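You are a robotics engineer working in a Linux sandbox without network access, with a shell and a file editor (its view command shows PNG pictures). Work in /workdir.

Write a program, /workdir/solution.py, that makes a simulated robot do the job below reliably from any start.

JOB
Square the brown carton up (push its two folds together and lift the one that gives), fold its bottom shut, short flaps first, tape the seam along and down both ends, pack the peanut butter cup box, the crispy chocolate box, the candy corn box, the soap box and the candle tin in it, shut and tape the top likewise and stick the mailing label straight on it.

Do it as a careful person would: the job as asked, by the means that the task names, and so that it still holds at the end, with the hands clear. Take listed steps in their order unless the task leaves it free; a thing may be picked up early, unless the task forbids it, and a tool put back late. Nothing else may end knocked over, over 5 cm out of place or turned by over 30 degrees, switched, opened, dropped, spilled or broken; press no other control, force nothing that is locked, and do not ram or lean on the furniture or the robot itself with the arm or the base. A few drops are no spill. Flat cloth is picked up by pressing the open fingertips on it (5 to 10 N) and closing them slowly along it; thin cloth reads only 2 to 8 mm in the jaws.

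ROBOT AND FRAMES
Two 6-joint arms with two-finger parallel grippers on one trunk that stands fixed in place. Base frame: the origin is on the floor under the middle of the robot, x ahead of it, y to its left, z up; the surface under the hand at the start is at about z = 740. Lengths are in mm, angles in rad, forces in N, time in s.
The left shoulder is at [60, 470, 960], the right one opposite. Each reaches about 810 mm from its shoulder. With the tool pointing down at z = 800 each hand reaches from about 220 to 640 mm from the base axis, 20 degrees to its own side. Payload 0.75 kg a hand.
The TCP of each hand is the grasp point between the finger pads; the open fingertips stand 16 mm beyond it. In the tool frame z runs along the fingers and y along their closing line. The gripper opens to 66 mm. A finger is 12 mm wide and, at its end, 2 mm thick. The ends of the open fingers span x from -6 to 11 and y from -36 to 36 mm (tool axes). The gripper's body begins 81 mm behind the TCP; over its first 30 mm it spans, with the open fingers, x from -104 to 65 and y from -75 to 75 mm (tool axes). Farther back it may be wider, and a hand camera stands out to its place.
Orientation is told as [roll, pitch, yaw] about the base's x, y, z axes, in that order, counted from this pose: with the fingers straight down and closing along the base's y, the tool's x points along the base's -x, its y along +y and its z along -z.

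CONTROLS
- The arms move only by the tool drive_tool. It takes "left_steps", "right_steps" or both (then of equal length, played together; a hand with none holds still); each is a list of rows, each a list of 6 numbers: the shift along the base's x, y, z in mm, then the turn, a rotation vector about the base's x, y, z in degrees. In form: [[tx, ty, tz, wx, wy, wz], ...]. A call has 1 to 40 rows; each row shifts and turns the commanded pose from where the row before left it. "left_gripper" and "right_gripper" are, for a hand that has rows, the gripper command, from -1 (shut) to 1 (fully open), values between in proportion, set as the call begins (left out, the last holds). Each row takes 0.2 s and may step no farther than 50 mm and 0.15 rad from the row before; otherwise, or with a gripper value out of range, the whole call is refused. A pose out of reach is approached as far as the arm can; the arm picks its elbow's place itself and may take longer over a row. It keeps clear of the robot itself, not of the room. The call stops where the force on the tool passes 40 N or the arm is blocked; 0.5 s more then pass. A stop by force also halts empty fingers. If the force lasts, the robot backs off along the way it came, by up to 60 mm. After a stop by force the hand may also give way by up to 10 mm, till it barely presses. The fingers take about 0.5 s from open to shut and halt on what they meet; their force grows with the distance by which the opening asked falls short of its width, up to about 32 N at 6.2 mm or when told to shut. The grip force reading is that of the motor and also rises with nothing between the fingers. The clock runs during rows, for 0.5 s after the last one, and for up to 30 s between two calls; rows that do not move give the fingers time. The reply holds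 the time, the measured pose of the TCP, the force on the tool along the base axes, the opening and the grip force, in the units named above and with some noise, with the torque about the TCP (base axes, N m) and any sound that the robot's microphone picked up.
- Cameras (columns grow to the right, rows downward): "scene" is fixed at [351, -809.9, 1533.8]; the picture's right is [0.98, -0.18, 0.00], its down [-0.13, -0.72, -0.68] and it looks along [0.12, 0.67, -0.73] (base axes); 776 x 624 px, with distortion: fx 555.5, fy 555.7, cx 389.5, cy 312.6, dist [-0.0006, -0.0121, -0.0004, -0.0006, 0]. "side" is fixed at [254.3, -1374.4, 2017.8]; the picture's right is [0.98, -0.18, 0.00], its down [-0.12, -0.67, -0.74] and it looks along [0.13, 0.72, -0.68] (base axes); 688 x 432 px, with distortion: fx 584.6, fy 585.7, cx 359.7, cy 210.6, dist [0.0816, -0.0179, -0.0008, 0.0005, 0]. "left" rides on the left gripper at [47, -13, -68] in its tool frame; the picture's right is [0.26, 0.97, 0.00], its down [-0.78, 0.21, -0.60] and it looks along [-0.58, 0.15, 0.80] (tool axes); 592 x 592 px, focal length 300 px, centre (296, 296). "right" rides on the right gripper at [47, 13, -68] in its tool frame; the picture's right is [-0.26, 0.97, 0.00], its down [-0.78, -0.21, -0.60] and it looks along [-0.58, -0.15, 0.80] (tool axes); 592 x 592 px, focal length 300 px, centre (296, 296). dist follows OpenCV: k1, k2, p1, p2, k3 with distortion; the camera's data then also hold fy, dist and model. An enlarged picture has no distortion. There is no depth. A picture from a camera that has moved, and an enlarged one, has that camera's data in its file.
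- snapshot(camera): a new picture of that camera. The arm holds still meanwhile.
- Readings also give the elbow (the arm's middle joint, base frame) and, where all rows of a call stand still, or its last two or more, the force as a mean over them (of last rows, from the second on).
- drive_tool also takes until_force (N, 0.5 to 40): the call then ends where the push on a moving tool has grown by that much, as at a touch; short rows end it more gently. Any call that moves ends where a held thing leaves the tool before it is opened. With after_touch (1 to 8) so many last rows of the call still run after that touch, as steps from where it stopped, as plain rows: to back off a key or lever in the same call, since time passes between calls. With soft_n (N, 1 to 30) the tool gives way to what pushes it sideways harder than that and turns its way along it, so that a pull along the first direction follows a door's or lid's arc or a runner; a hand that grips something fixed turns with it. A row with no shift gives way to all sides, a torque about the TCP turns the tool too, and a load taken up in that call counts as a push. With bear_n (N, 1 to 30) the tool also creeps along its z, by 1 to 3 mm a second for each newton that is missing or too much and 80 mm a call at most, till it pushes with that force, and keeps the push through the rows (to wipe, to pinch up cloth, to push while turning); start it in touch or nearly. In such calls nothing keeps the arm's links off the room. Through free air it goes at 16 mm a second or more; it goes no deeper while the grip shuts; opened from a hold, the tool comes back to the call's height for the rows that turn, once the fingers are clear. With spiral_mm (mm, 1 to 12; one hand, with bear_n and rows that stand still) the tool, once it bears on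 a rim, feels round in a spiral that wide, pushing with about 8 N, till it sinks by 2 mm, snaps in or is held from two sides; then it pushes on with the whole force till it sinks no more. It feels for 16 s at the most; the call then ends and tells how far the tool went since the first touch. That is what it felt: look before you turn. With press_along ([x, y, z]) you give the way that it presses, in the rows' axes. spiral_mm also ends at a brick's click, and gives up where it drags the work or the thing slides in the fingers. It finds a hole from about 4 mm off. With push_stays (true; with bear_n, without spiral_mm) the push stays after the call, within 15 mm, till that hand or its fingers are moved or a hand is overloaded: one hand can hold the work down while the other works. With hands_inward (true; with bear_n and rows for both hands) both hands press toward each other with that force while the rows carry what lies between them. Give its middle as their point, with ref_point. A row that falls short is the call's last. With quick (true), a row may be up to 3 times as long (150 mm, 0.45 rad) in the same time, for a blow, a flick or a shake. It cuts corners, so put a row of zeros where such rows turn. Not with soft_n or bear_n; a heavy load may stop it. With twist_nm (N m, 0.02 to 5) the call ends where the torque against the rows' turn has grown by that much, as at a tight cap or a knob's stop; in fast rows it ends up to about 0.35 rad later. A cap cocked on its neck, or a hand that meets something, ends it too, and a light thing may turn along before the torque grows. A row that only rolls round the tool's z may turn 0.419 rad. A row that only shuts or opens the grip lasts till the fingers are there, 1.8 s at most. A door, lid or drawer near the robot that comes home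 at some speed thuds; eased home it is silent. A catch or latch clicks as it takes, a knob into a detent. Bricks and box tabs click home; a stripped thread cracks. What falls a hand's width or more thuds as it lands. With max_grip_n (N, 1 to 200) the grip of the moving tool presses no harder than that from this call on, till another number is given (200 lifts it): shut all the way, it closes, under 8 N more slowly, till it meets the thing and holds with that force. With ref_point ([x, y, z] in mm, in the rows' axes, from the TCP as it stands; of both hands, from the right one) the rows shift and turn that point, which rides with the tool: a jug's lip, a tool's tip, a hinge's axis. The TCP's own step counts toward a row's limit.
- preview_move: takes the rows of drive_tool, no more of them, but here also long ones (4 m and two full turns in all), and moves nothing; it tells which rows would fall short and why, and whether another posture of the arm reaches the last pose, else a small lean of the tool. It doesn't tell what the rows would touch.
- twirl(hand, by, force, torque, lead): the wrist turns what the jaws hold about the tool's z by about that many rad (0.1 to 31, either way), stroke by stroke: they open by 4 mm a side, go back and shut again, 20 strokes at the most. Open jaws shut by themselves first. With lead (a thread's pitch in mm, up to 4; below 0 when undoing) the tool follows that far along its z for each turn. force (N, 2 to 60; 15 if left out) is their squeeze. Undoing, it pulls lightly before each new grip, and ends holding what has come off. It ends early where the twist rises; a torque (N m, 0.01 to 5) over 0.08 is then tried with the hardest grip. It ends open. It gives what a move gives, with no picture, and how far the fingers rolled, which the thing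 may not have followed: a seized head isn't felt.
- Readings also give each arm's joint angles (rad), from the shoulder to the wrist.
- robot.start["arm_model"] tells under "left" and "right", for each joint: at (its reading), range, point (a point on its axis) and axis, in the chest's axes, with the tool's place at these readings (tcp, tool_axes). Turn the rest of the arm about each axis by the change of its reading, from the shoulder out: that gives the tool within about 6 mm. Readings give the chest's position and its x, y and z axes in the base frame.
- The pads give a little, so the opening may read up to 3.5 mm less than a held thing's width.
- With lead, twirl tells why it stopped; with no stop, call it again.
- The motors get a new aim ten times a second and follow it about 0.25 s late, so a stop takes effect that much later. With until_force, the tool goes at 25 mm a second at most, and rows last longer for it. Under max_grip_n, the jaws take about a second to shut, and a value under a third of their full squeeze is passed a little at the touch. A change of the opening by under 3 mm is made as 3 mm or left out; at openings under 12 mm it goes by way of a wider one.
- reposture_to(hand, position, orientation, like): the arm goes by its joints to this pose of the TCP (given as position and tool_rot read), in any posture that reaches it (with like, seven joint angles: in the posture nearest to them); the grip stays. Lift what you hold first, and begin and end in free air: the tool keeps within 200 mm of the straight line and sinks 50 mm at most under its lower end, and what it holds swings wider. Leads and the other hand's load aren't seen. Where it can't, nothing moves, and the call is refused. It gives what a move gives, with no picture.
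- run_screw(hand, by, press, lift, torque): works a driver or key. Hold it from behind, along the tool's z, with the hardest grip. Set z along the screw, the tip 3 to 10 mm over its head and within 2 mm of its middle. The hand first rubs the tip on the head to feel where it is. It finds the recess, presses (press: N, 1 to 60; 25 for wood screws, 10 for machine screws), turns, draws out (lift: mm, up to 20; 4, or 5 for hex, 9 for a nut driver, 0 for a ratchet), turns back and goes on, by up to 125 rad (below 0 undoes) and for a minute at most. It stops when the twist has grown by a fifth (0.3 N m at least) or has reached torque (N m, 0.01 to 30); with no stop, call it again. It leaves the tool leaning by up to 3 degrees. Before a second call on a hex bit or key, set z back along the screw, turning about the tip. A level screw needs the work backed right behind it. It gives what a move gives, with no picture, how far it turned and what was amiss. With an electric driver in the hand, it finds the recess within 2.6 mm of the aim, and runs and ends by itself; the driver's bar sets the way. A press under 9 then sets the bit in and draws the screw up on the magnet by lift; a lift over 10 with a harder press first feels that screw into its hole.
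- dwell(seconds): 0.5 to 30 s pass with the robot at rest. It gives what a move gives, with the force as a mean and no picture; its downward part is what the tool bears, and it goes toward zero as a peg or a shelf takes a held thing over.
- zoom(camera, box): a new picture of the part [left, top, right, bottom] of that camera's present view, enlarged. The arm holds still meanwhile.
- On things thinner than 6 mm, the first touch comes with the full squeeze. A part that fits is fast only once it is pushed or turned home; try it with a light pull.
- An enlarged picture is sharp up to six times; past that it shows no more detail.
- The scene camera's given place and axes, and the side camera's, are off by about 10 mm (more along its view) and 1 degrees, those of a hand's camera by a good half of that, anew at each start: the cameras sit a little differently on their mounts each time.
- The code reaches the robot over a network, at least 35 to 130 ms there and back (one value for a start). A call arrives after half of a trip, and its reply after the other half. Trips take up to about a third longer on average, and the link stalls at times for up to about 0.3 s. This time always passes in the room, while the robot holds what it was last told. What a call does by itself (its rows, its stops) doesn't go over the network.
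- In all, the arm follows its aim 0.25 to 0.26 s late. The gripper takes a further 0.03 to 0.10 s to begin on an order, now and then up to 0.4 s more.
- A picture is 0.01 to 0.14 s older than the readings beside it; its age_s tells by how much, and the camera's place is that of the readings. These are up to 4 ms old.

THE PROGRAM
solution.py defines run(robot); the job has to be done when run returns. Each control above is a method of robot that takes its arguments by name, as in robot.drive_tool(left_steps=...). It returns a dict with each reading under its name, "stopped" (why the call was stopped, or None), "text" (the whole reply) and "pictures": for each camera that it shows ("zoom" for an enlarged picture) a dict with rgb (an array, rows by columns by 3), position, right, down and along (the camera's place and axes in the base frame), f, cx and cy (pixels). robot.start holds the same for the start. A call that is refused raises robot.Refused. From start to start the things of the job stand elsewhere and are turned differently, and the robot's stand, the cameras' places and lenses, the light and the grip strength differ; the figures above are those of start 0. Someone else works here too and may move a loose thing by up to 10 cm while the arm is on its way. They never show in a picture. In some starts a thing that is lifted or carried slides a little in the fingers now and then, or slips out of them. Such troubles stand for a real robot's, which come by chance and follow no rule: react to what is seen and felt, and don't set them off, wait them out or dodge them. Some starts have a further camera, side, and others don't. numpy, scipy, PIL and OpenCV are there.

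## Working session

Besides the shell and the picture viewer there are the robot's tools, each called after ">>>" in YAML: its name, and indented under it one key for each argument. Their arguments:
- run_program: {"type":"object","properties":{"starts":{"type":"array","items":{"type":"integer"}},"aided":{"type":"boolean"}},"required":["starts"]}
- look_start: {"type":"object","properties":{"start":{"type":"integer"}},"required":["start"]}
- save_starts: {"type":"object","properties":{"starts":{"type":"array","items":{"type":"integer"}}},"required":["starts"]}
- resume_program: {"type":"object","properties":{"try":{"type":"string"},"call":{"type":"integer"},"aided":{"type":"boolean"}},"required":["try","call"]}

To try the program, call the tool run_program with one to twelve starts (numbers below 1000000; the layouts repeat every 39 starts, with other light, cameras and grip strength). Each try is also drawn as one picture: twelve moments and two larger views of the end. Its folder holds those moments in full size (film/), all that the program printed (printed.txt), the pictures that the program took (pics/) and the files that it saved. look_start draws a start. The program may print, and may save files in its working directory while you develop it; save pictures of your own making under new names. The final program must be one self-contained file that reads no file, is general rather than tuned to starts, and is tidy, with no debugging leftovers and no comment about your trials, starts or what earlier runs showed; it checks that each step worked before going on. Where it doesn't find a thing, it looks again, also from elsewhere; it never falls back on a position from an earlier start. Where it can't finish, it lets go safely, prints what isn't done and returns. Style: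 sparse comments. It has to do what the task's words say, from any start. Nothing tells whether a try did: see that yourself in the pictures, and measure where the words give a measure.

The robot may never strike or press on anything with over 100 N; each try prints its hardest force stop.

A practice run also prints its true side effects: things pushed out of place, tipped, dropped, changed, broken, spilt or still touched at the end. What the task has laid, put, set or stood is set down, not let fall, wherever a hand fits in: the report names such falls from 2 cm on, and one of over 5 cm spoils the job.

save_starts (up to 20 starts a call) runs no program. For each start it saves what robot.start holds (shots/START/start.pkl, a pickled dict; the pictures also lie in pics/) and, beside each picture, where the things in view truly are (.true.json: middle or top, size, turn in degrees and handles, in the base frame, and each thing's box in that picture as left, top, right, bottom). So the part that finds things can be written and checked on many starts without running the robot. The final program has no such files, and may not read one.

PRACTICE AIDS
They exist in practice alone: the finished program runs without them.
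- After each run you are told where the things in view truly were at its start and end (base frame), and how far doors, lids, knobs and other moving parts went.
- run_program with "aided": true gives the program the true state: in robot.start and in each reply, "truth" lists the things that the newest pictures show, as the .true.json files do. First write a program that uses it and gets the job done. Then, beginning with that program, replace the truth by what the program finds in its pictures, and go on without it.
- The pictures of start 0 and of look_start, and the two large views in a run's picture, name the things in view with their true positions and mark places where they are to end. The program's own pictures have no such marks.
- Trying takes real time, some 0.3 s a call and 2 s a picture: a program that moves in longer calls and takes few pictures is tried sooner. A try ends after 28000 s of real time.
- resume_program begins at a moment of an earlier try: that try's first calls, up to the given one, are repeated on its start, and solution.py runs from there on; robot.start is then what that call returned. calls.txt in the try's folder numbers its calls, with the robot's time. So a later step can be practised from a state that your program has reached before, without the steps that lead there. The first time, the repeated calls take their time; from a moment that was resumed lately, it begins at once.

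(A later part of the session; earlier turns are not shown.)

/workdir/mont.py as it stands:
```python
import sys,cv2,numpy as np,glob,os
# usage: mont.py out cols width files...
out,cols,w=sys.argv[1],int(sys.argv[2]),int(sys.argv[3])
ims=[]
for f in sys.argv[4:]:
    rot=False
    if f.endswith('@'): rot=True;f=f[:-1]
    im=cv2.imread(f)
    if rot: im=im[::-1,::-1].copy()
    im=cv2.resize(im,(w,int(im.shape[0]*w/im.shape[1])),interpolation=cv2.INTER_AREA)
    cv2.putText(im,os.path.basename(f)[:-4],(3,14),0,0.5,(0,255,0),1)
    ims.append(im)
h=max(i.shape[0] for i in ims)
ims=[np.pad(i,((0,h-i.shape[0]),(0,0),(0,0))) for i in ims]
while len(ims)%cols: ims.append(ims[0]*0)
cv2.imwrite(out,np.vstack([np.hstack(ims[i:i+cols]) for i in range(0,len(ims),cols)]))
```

View /workdir/v/a.png

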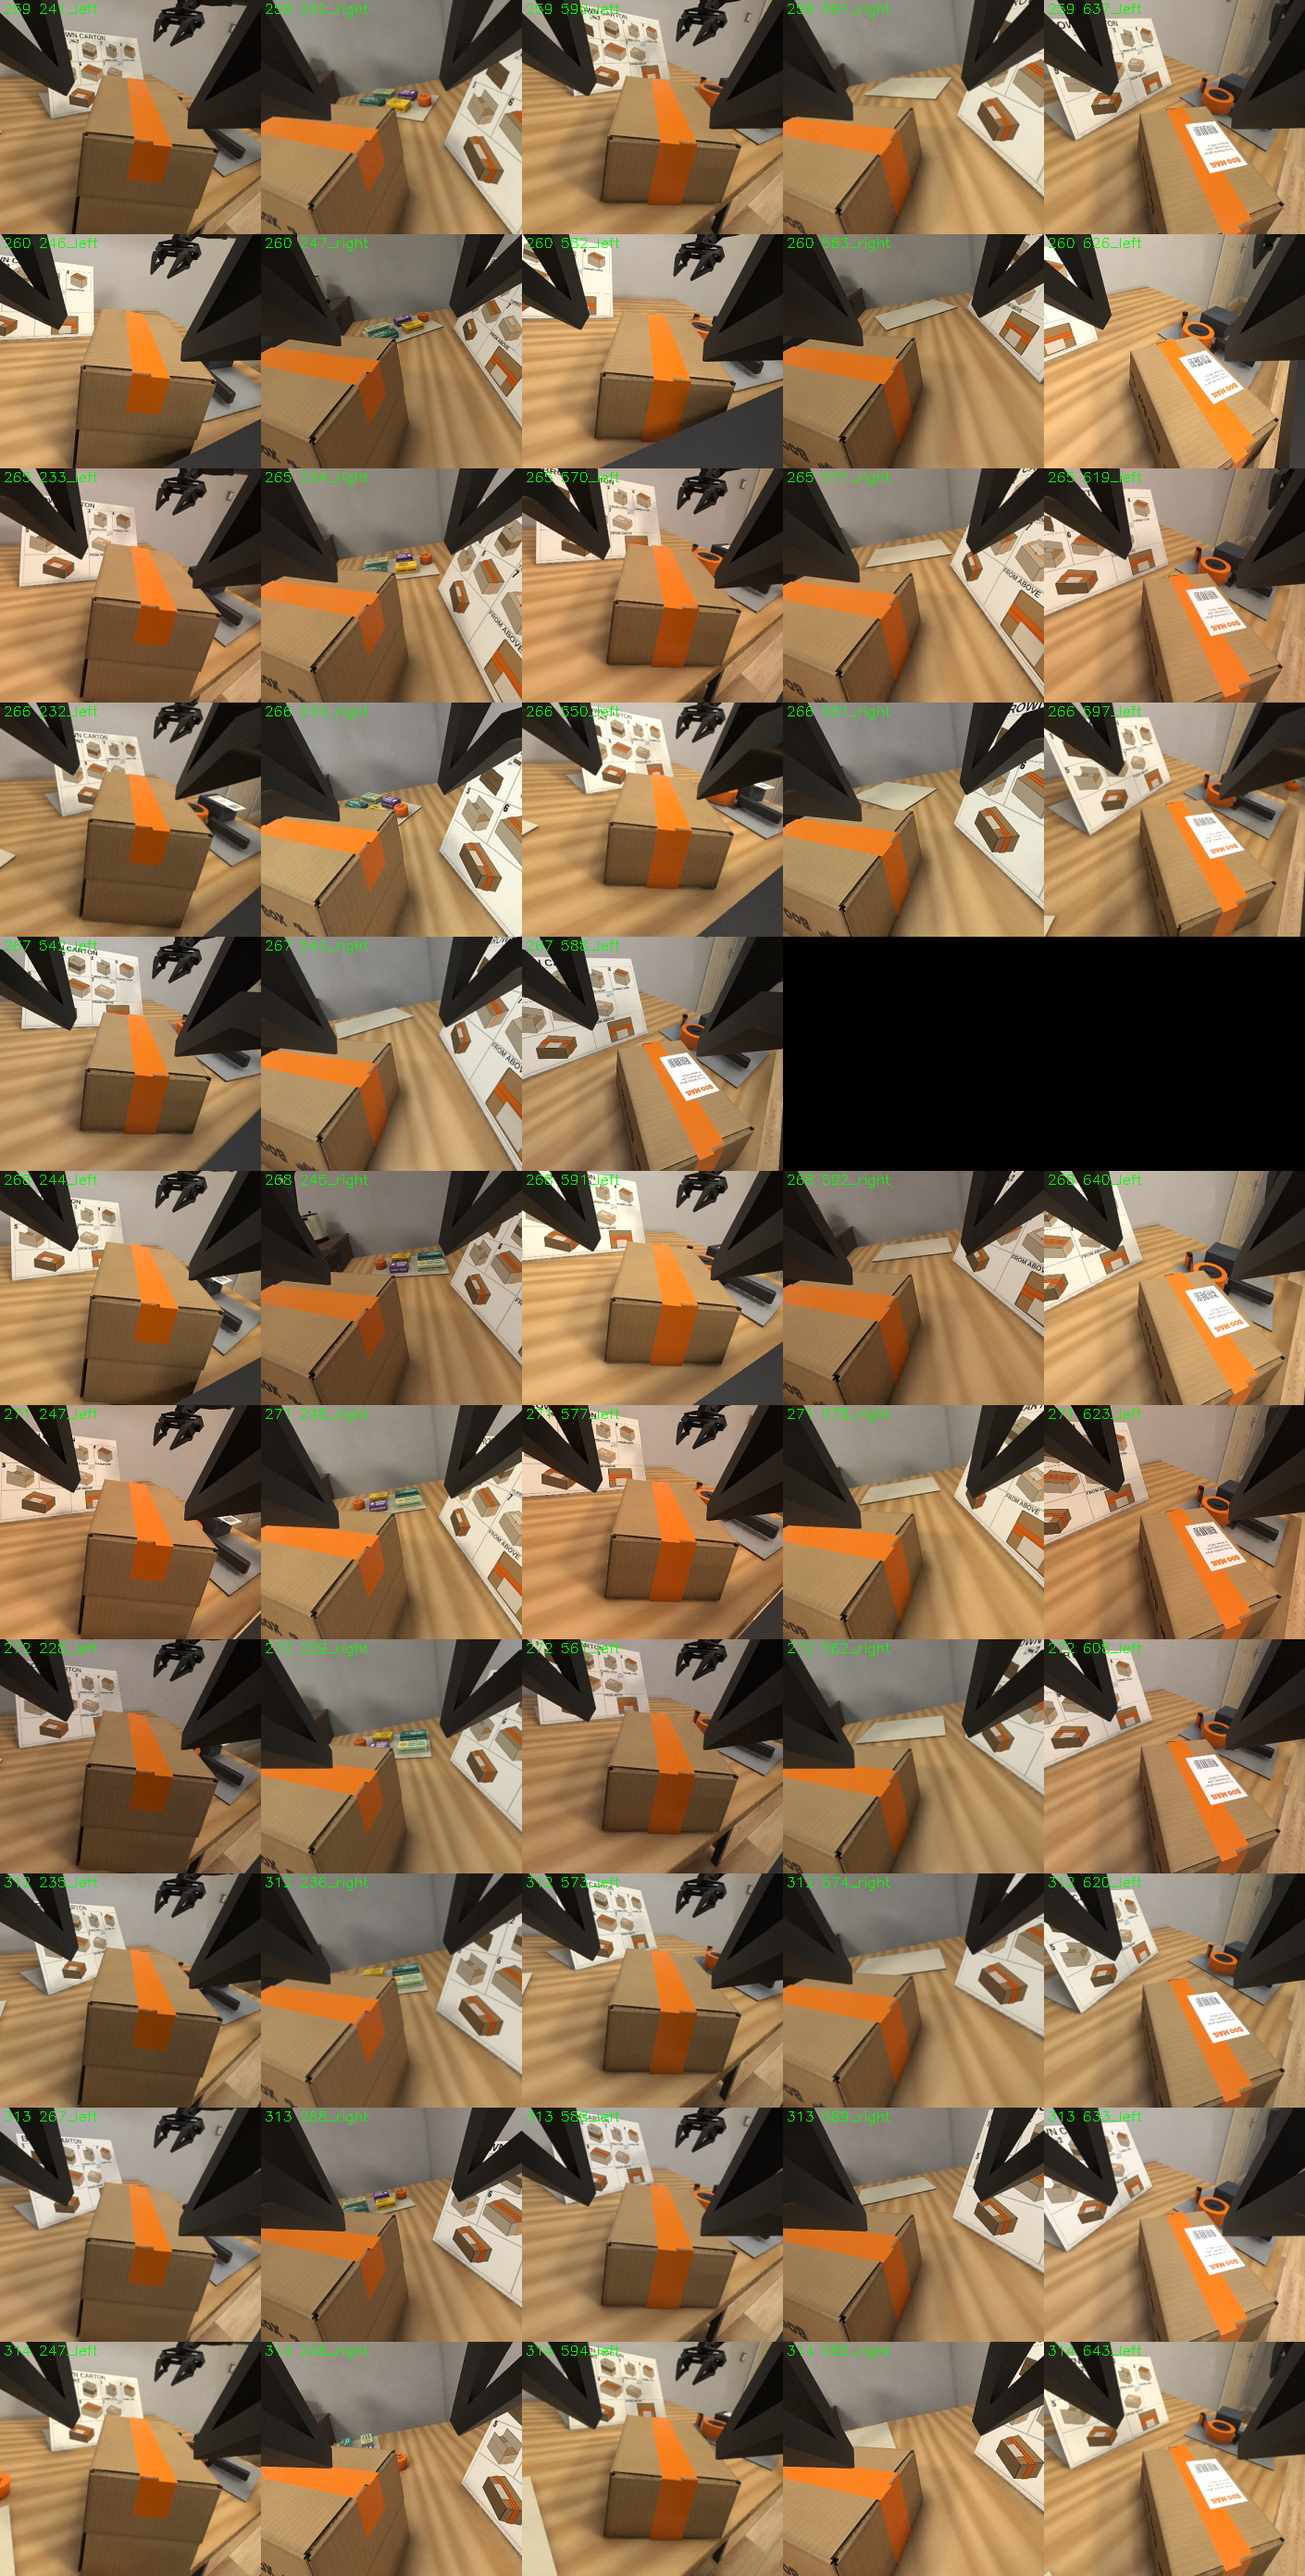

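View /workdir/runs/146_start269/film.png

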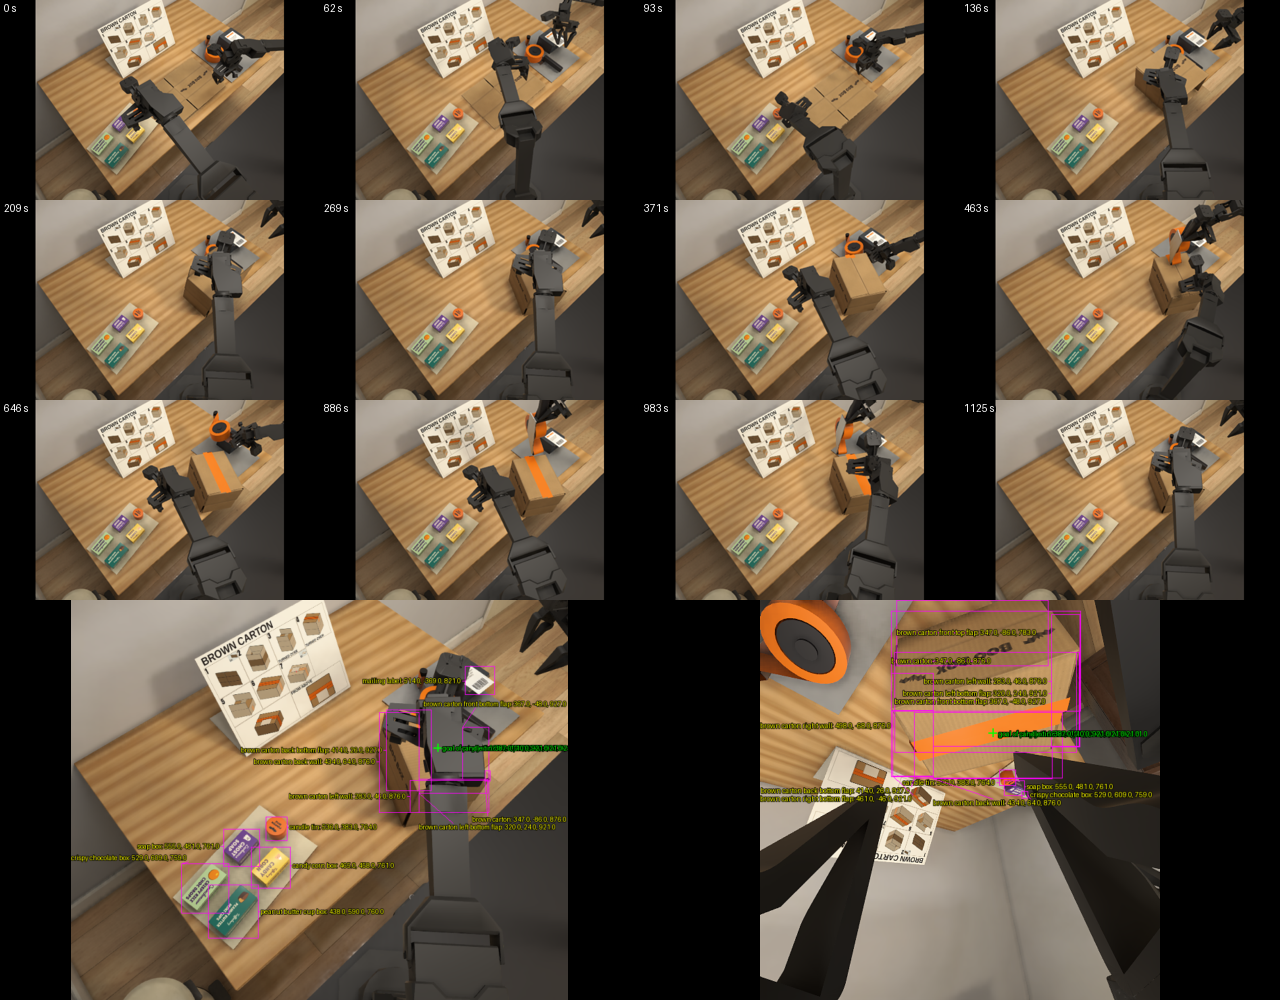

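```bash
cd /workdir && cut -c1-220 runs/146_start269/printed.txt | head -40; wc -l runs/146_start269/calls.txt; ls runs/146_start269/pics | wc -l; cat dev/ends.py
```

```text
Trying to tape the bottom: the roller has left its track
Trying to tape the bottom: the roller has left its track
Trying to tape the bottom: the roller has left its track
Trying to tape the bottom: stopped in row 11 (right hand): the held thing left the tool; the commanded pose is now the measured one
Trying to tape the bottom: the roller has left its track
Trying to tape the bottom: the roller has left its track
Trying to tape the bottom: stopped in row 10 (right hand): the held thing left the tool; the commanded pose is now the measured one
Not done: tape the bottom, lay the carton on its side, stand it upright, pack the peanut butter cup box, pack the crispy chocolate box, pack the candy corn box, pack the soap box, pack the candle tin, fold the top's shor
589 runs/146_start269/calls.txt
168
"""ends.py RUN starts...: the end-wall views after each taping and the last view"""
import sys,glob,json,os,cv2,numpy as np
run=sys.argv[1]; rows=[]
for s in sys.argv[2:]:
    d=f'/workdir/runs/{run}_start{s}'
    P=sorted(glob.glob(d+'/pics/*_left.png')+glob.glob(d+'/pics/*_right.png'))[2:]
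    J=[json.load(open(p[:-4]+'.json')) for p in P]
    # end views: a left/right pair with low cameras that follow a pair within 5 calls
    N=[int(os.path.basename(p)[:3]) for p in P]
    idx=[i for i in range(2,len(P)-1) if 'left' in P[i] and 'right' in P[i+1] and N[i+1]==N[i]+1 and 'left' in P[i-2] and N[i-1]==N[i-2]+1 and N[i]-N[i-1]<=4 and N[i]>100 and J[i+1]['along'][1]>0.7]
    ims=[P[j] for i in (idx if os.environ.get("ALL") else idx[-2:]) for j in(i,i+1)]+[P[-2]]
    out=[]
    for p in ims:
        im=cv2.imread(p)[::-1,::-1][170:592,60:530].copy(); im=cv2.resize(im,(282,253),interpolation=cv2.INTER_AREA)
        cv2.putText(im,s+' '+os.path.basename(p)[:-4],(3,14),0,0.5,(0,255,0),1); out.append(im)
    while len(out)<5: out.append(out[0]*0)
    while len(out)%5: out.append(out[0]*0)
    rows+=[np.hstack(out[i:i+5]) for i in range(0,len(out),5)]; print(s,len(idx))
cv2.imwrite('/workdir/v/a.png',np.vstack(rows))
```

```bash
cd /workdir && ls runs/146_start267/pics/*.png | xargs -n1 basename | awk -F_ '$1>=190 && $1<=270' | tr '\n' ' '; echo; cat runs/146_start267/printed.txt | cut -c1-200; echo ---; ls runs/146_start269/pics/*.png | xargs -n1 basename | tr '\n' ' '; echo; grep -n "def roll" -A48 src/f_job.py
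```

```text
215_left.png 216_right.png 219_left.png 221_right.png 231_left.png 232_right.png 243_left.png 244_right.png 257_left.png 258_right.png 261_left.png 267_left.png 
The label is 1.6 degrees off straight.
The job is done.
---
000_left.png 000_right.png 000_scene.png 000_side.png 006_left.png 007_right.png 010_left.png 011_right.png 015_left.png 016_right.png 020_left.png 021_right.png 024_left.png 025_right.png 029_left.png 030_right.png 034_left.png 035_right.png 040_left.png 041_right.png 055_left.png 056_right.png 085_left.png 086_right.png 101_left.png 102_right.png 114_left.png 115_right.png 130_left.png 131_right.png 142_left.png 143_right.png 146_right.png 149_right.png 160_left.png 161_right.png 218_left.png 219_right.png 222_right.png 225_right.png 230_right.png 240_left.png 241_right.png 294_left.png 295_right.png 298_right.png 302_right.png 305_right.png 314_left.png 315_right.png 378_left.png 379_right.png 389_left.png 390_right.png 393_right.png 396_right.png 399_right.png 418_left.png 419_right.png 428_left.png 430_right.png 433_right.png 438_right.png 446_right.png 449_right.png 453_right.png 463_left.png 464_right.png 527_left.png 528_right.png 538_left.png 539_right.png 542_right.png 545_right.png 548_right.png 560_left.png 561_right.png 612_left.png 613_right.png 616_right.png 620_right.png 623_right.png 640_left.png 641_right.png 
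416:    def roll(self, points, force=ZERO, steer=()):
417-        """Rolls the gun through the points, the left hand pushing against it; the opening tells how far it twists."""
418-        left, right = self.arms.values()
419-        self.move({'left': Pose(left.goal.p, left.goal.R, left.goal.F * Z - 0.7 * force[1] * self.box.t),
420-                   'right': [self.grasp.rolling(self.box, *point, force) for point in points]}, speed=5, turn=1.6)
421-        if right.error[2] > 14:
422-            raise Trouble('the roller has left its track')
423-        self.hold_gun(4.3 * np.clip(right.opening - self.snug, 0, 2.2) * np.sign(130 - points[-1][0]))
424-        self.correct('right', [self.box.n, *steer], 0.5)
425-
426-    def lay(self, track, inward, force, steer=()):
427-        """The tape rips off the roll every 20 mm; where that is not heard, the gun goes on a little, harder."""
428-        ahead = vec(*cross(X, inward)[1:], 0)
429-        for *point, rips in track:
430-            for nudge in range(3):
431-                self.roll([point + 2 * nudge * ahead], (force + 1.3 * nudge) * inward, steer)
432-                if self.heard.count('rip') >= rips:
433-                    break
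434-
435-    def face_wall(self, point, side):
436-        t, z, lean = point[:3]
437-        self.move({'right': self.grasp.rolling(self.box, t + 11 * side, z, lean)}, speed=10, turn=3)
438-        self.settle(['right'], 3)
439-
440-    def run_tape(self):
441-        box, rim, right = self.box, self.rim, self.arms['right']
442-        top = rim + SKIN
443-        first_end, seam, second_end = tape_track(top)
444-        self.swing({'right': self.grasp.rolling(box, -175, max(top - 30, 875), 0),
445-                    'left': watching('left', box.at(0, -130, top), box.yaw + 75, 290, top + 190)}, 4, 40)
446-        views = self.look()
447-        self.grasp, self.snug = grasp_in(views, views[1].tool), right.opening
448-        self.hold_gun(0)
449-        self.approach({'left': straddling(box, rim, 56)})
450-        self.move({'left': straddling(box, rim, 0, 10)}, speed=7)
451-        self.expect_flaps('long', 90, 90)
452-
453-        t, z, lean = first_end[0][:3]
454-        self.face_wall(first_end[0], -1)
455-        self.roll([(t - 3, z, lean)], steer=[Z])
456-        self.heard = ''
457-        self.lay(first_end, Y, 5, [Z])
458-        z = seam[0][1]
459-        self.hold_gun(0)
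460-        self.roll([(-139, top - 6, -1), (-139, z + 12, 5)])
461-        self.roll([(-108, z + 10, 4)], steer=[box.t])
462-        right.trim, self.heard = right.trim * (1, 1, 0), ''
463-        self.lay(seam[:3], -Z, 9)
464-        if 'rip' not in self.heard:
```

```bash
cd /workdir && sed -n 175,262p runs/146_start269/calls.txt | cut -c1-170
```

```text
175 379.4 s drive_tool
176 380.2 s drive_tool
177 381.4 s drive_tool
178 382.9 s drive_tool
179 384.5 s drive_tool
180 386.1 s drive_tool
181 387.5 s drive_tool
182 388.4 s drive_tool
183 393.6 s drive_tool
184 394.7 s dwell
185 394.9 s snapshot
186 395.0 s snapshot
187 401.2 s drive_tool
188 402.3 s dwell
189 402.4 s snapshot
190 410.1 s drive_tool
191 411.2 s dwell
192 411.3 s snapshot
193 412.9 s drive_tool
194 413.8 s drive_tool
195 414.9 s dwell
196 415.0 s snapshot
197 416.3 s drive_tool
198 417.8 s drive_tool
199 419.0 s drive_tool
200 420.9 s drive_tool
201 424.7 s drive_tool
202 433.5 s drive_tool
203 436.1 s drive_tool
204 437.2 s dwell
205 437.3 s snapshot
206 437.4 s snapshot
207 439.3 s drive_tool
208 440.4 s drive_tool
209 442.6 s drive_tool
210 444.0 s drive_tool
211 445.1 s drive_tool
212 446.1 s drive_tool
213 447.7 s drive_tool
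214 449.1 s drive_tool
215 450.7 s drive_tool
216 454.4 s drive_tool
217 456.2 s drive_tool
218 457.6 s drive_tool
219 459.9 s drive_tool
220 462.7 s drive_tool
221 464.9 s drive_tool
222 467.7 s drive_tool
223 470.4 s drive_tool
224 473.0 s drive_tool
225 474.0 s drive_tool
226 474.8 s drive_tool
227 477.2 s drive_tool
228 478.1 s drive_tool
229 479.0 s drive_tool
230 481.2 s drive_tool
231 482.0 s drive_tool
232 482.9 s drive_tool
233 485.4 s drive_tool
234 487.0 s drive_tool
235 488.6 s drive_tool
236 489.8 s drive_tool
237 494.3 s drive_tool
238 502.9 s drive_tool
239 504.6 s drive_tool
240 507.5 s drive_tool
241 508.3 s drive_tool
242 509.1 s drive_tool
243 511.7 s drive_tool
244 512.5 s drive_tool
245 514.2 s drive_tool
246 516.6 s drive_tool
247 517.4 s drive_tool
248 518.6 s drive_tool
249 519.8 s drive_tool
250 521.4 s drive_tool
251 522.8 s drive_tool
252 524.3 s drive_tool
253 525.1 s drive_tool
254 530.4 s drive_tool
255 531.5 s dwell
256 531.7 s snapshot
257 531.8 s snapshot
258 538.1 s drive_tool
259 539.2 s dwell
260 539.3 s snapshot
261 547.0 s drive_tool
262 548.1 s dwell
```

```bash
cd /workdir && R=runs/146_start269/pics; Q=runs/146_start267/pics; python3 mont.py v/b.png 5 300 $Q/215_left.png $Q/216_right.png $Q/219_left.png $Q/221_right.png $R/130_left.png $R/160_left.png $R/161_right.png $R/218_left.png $R/240_left.png $R/294_left.png $R/314_left.png $R/315_right.png $R/378_left.png $R/418_left.png $R/428_left.png $R/430_right.png $R/463_left.png $R/527_left.png $R/560_left.png $R/640_left.png; sed -n 464,530p src/f_job.py
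```

```text
        if 'rip' not in self.heard:
            raise Trouble('no tape comes off the roll')
        self.withdraw('left')
        self.lay(seam[3:], -Z, 11)
        self.roll([(116, z + 8, 36), (148, z + 8, 36)])

        t, z, lean = second_end[0][:3]
        self.face_wall(second_end[0], 1)
        self.approach({'left': steadying(box, rim, 14)})
        self.move({'left': steadying(box, rim, 0, 10)}, speed=6)
        self.roll([(t + 3, z, lean)], steer=[Z])
        self.heard = ''
        self.lay(second_end[:1], -Y, 5, [Z])
        self.roll([(t + 9, z, lean), (t + 7, *second_end[1][1:3])])
        self.lay(second_end[1:], -Y, 5, [Z])
        self.heard = ''
        for lean in (36, 32, 28):
            if 'snap' not in self.heard:
                self.roll([(t, top - 43, lean)], -5 * Y, [Z])

    def tape(self):
        self.twist(self.bench.spot_for_taping(self.box, self.rim), 12, 3)
        self.take_gun()
        self.run_tape()
        self.return_gun()
        views, top = self.inspect(), self.rim + SKIN
        self.swing(by_hand(lambda h: facing_end(h, self.box, top)))
        bare = bare_spots(views + self.look(), self.box, top)
        if bare > (self.attempt > 1):
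            raise Trouble('the tape does not cover the seam and both ends')
        if bare:
            print('One spot along the seam or its ends still shows no tape.')
        self.carton.angles.update(flap_angles(92, 90))
        self.finished.add(self.carton.shape)

    # ------------------------------------------------------------ packing

    def seek_treat(self, treat):
        place = self.bench.treats[treat]
        model, heading = treat_model(treat, self.bench.level(place)), bearing(SHOULDER['left'] - place.at())
        self.bench.treats[treat] = self.seek('left', treat.name, model, place, treat_turn(treat), heading)

    def pick(self, treat):
        """Comes down on the treat, looking once more from just above it."""
        left, treats = self.arms['left'], self.bench.treats
        for _ in range(4):
            place, level = treats[treat], self.bench.level(treats[treat])
            pose, self.lean = self.bench.gripping(treat, self.box)
            if norm((left.goal.p - pose.p)[:2]) > 20 or left.goal.R[:, 1] @ pose.R[:, 1] < 0:
                self.move({'left': raised('left', left.goal, 860)})
                self.swing({'left': raised('left', pose, 860)})
            self.move({'left': pose + 42 * Z})
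            self.settle(['left'])
            views = self.look(['left'])
            treats[treat] = found(views, treat_model(treat, level), place, 130, treat_turn(treat), treat.name)
            if norm(treats[treat].c - place.c) < 3 and abs(wrap(treats[treat].yaw - place.yaw, 180)) < 5:
                break
        self.move({'left': pose}, speed=8)
        if left.error[2] < -7:
            raise Trouble(f'a finger has landed on the {treat.name}')
        self.grip(['left'], 0, 3, max_grip_n=18)
        self.held = treat
        self.check_held()
        self.move({'left': pose + 55 * Z}, speed=12)
        self.check_held()

    def check_held(self):
```

View /workdir/v/b.png

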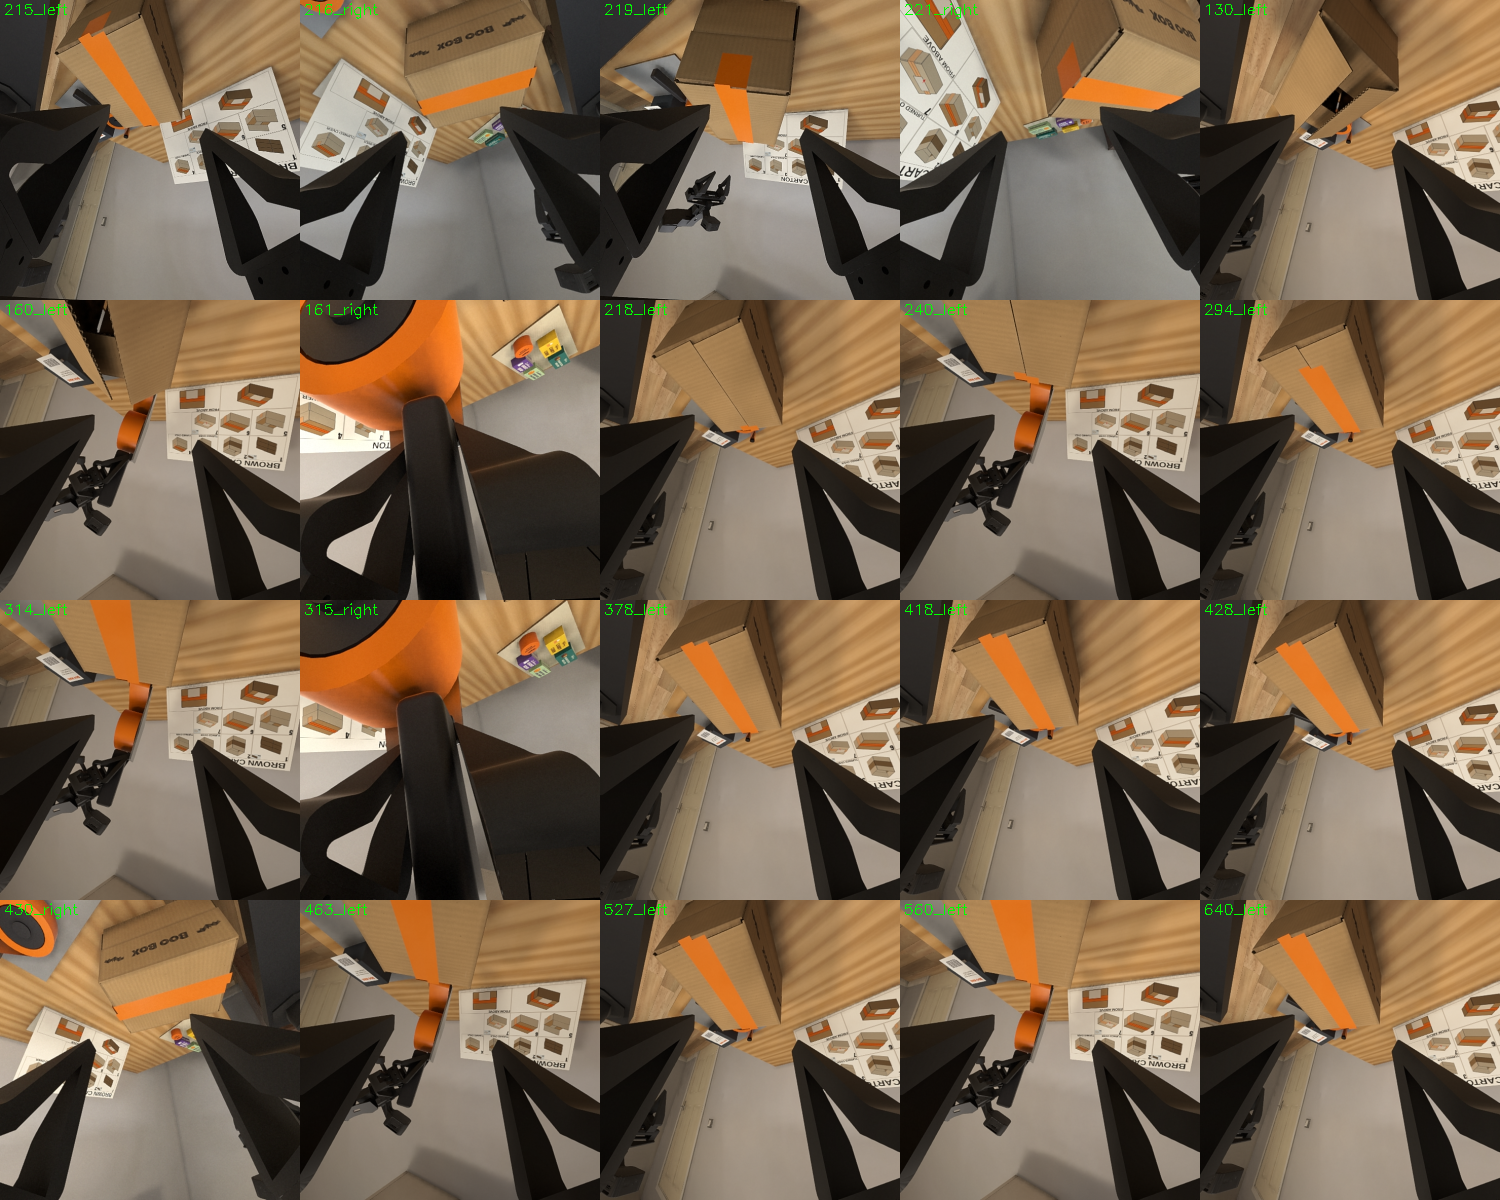

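```bash
cd /workdir && ls runs/146_start269/film; F=($(ls runs/146_start269/film/*.* | grep -v json)); python3 mont.py v/c.png 2 760 ${F[7]} ${F[8]} ${F[9]} ${F[10]}; cmp solution.py runs/146_start269/solution.py && echo "solution.py is the one of run 146"; python3 -m py_compile solution.py && echo compiles; grep -nE "open\(|np\.load|imread|pickle|truth|imwrite|np\.save" solution.py; grep -nE "^(import|from) " solution.py; grep -n "#" solution.py | head -40; tail -c 600 runs/146_start269/printed.txt
```

```text
00_0s.png
01_62s.png
02_93s.png
03_136s.png
04_209s.png
05_269s.png
06_371s.png
07_463s.png
08_646s.png
09_886s.png
10_983s.png
11_1125s.png
solution.py is the one of run 146
compiles
2:import collections
3:import contextlib
4:import copy
5:import functools
6:import itertools
8:import cv2
9:import numpy as np
10:from scipy.optimize import least_squares, minimize
11:from scipy.spatial.transform import Rotation
18:# ---------------------------------------------------------------- geometry
106:# ---------------------------------------------------------------- arm model
206:# ---------------------------------------------------------------- motion
386:# ---------------------------------------------------------------- the things
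456:# ---------------------------------------------------------------- cameras
458:# Logarithms of red to green, blue to green and brightness, each less that of the table.
629:# ---------------------------------------------------------------- models, and how they fit the pictures
846:# ---------------------------------------------------------------- poses
1106:# ---------------------------------------------------------------- finding things
1222:# ---------------------------------------------------------------- where to work
1399:# ---------------------------------------------------------------- the job
1408:    # ------------------------------------------------------------ looking and moving about
1505:    # ------------------------------------------------------------ squaring and turning
1642:    # ------------------------------------------------------------ folding
1711:    # ------------------------------------------------------------ taping
1895:    # ------------------------------------------------------------ packing
2002:    # ------------------------------------------------------------ labelling
2054:    # ------------------------------------------------------------ the steps
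e commanded pose is now the measured one
Trying to tape the bottom: the roller has left its track
Trying to tape the bottom: the roller has left its track
Trying to tape the bottom: stopped in row 10 (right hand): the held thing left the tool; the commanded pose is now the measured one
Not done: tape the bottom, lay the carton on its side, stand it upright, pack the peanut butter cup box, pack the crispy chocolate box, pack the candy corn box, pack the soap box, pack the candle tin, fold the top's short flaps, fold the top's long flaps, tape the top, lay the label on it, press the label down.
```

View /workdir/v/c.png

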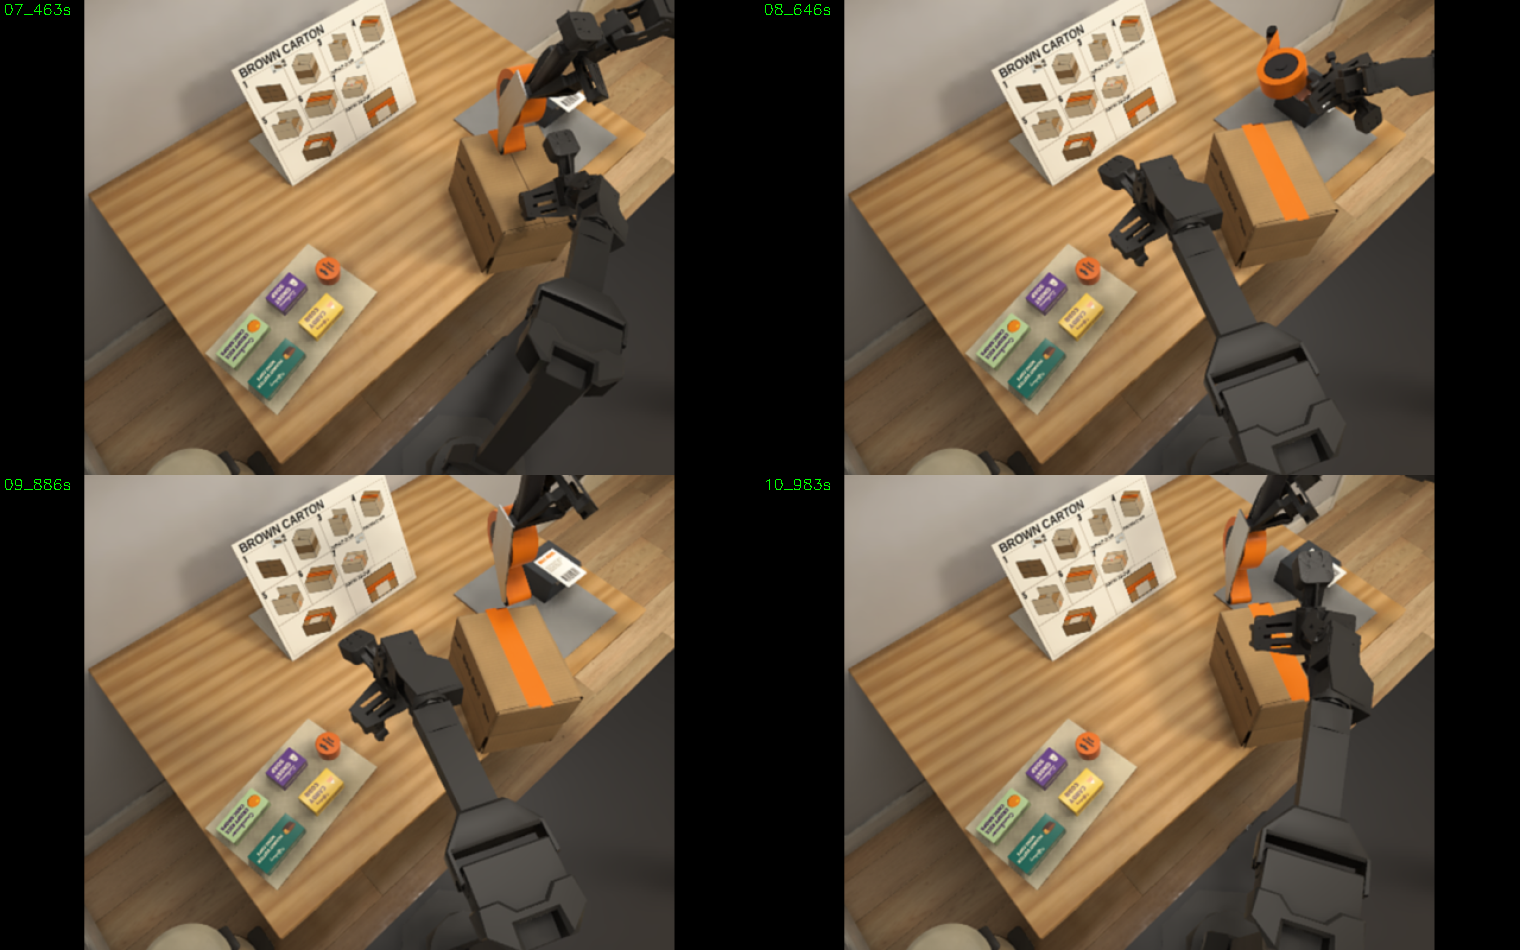

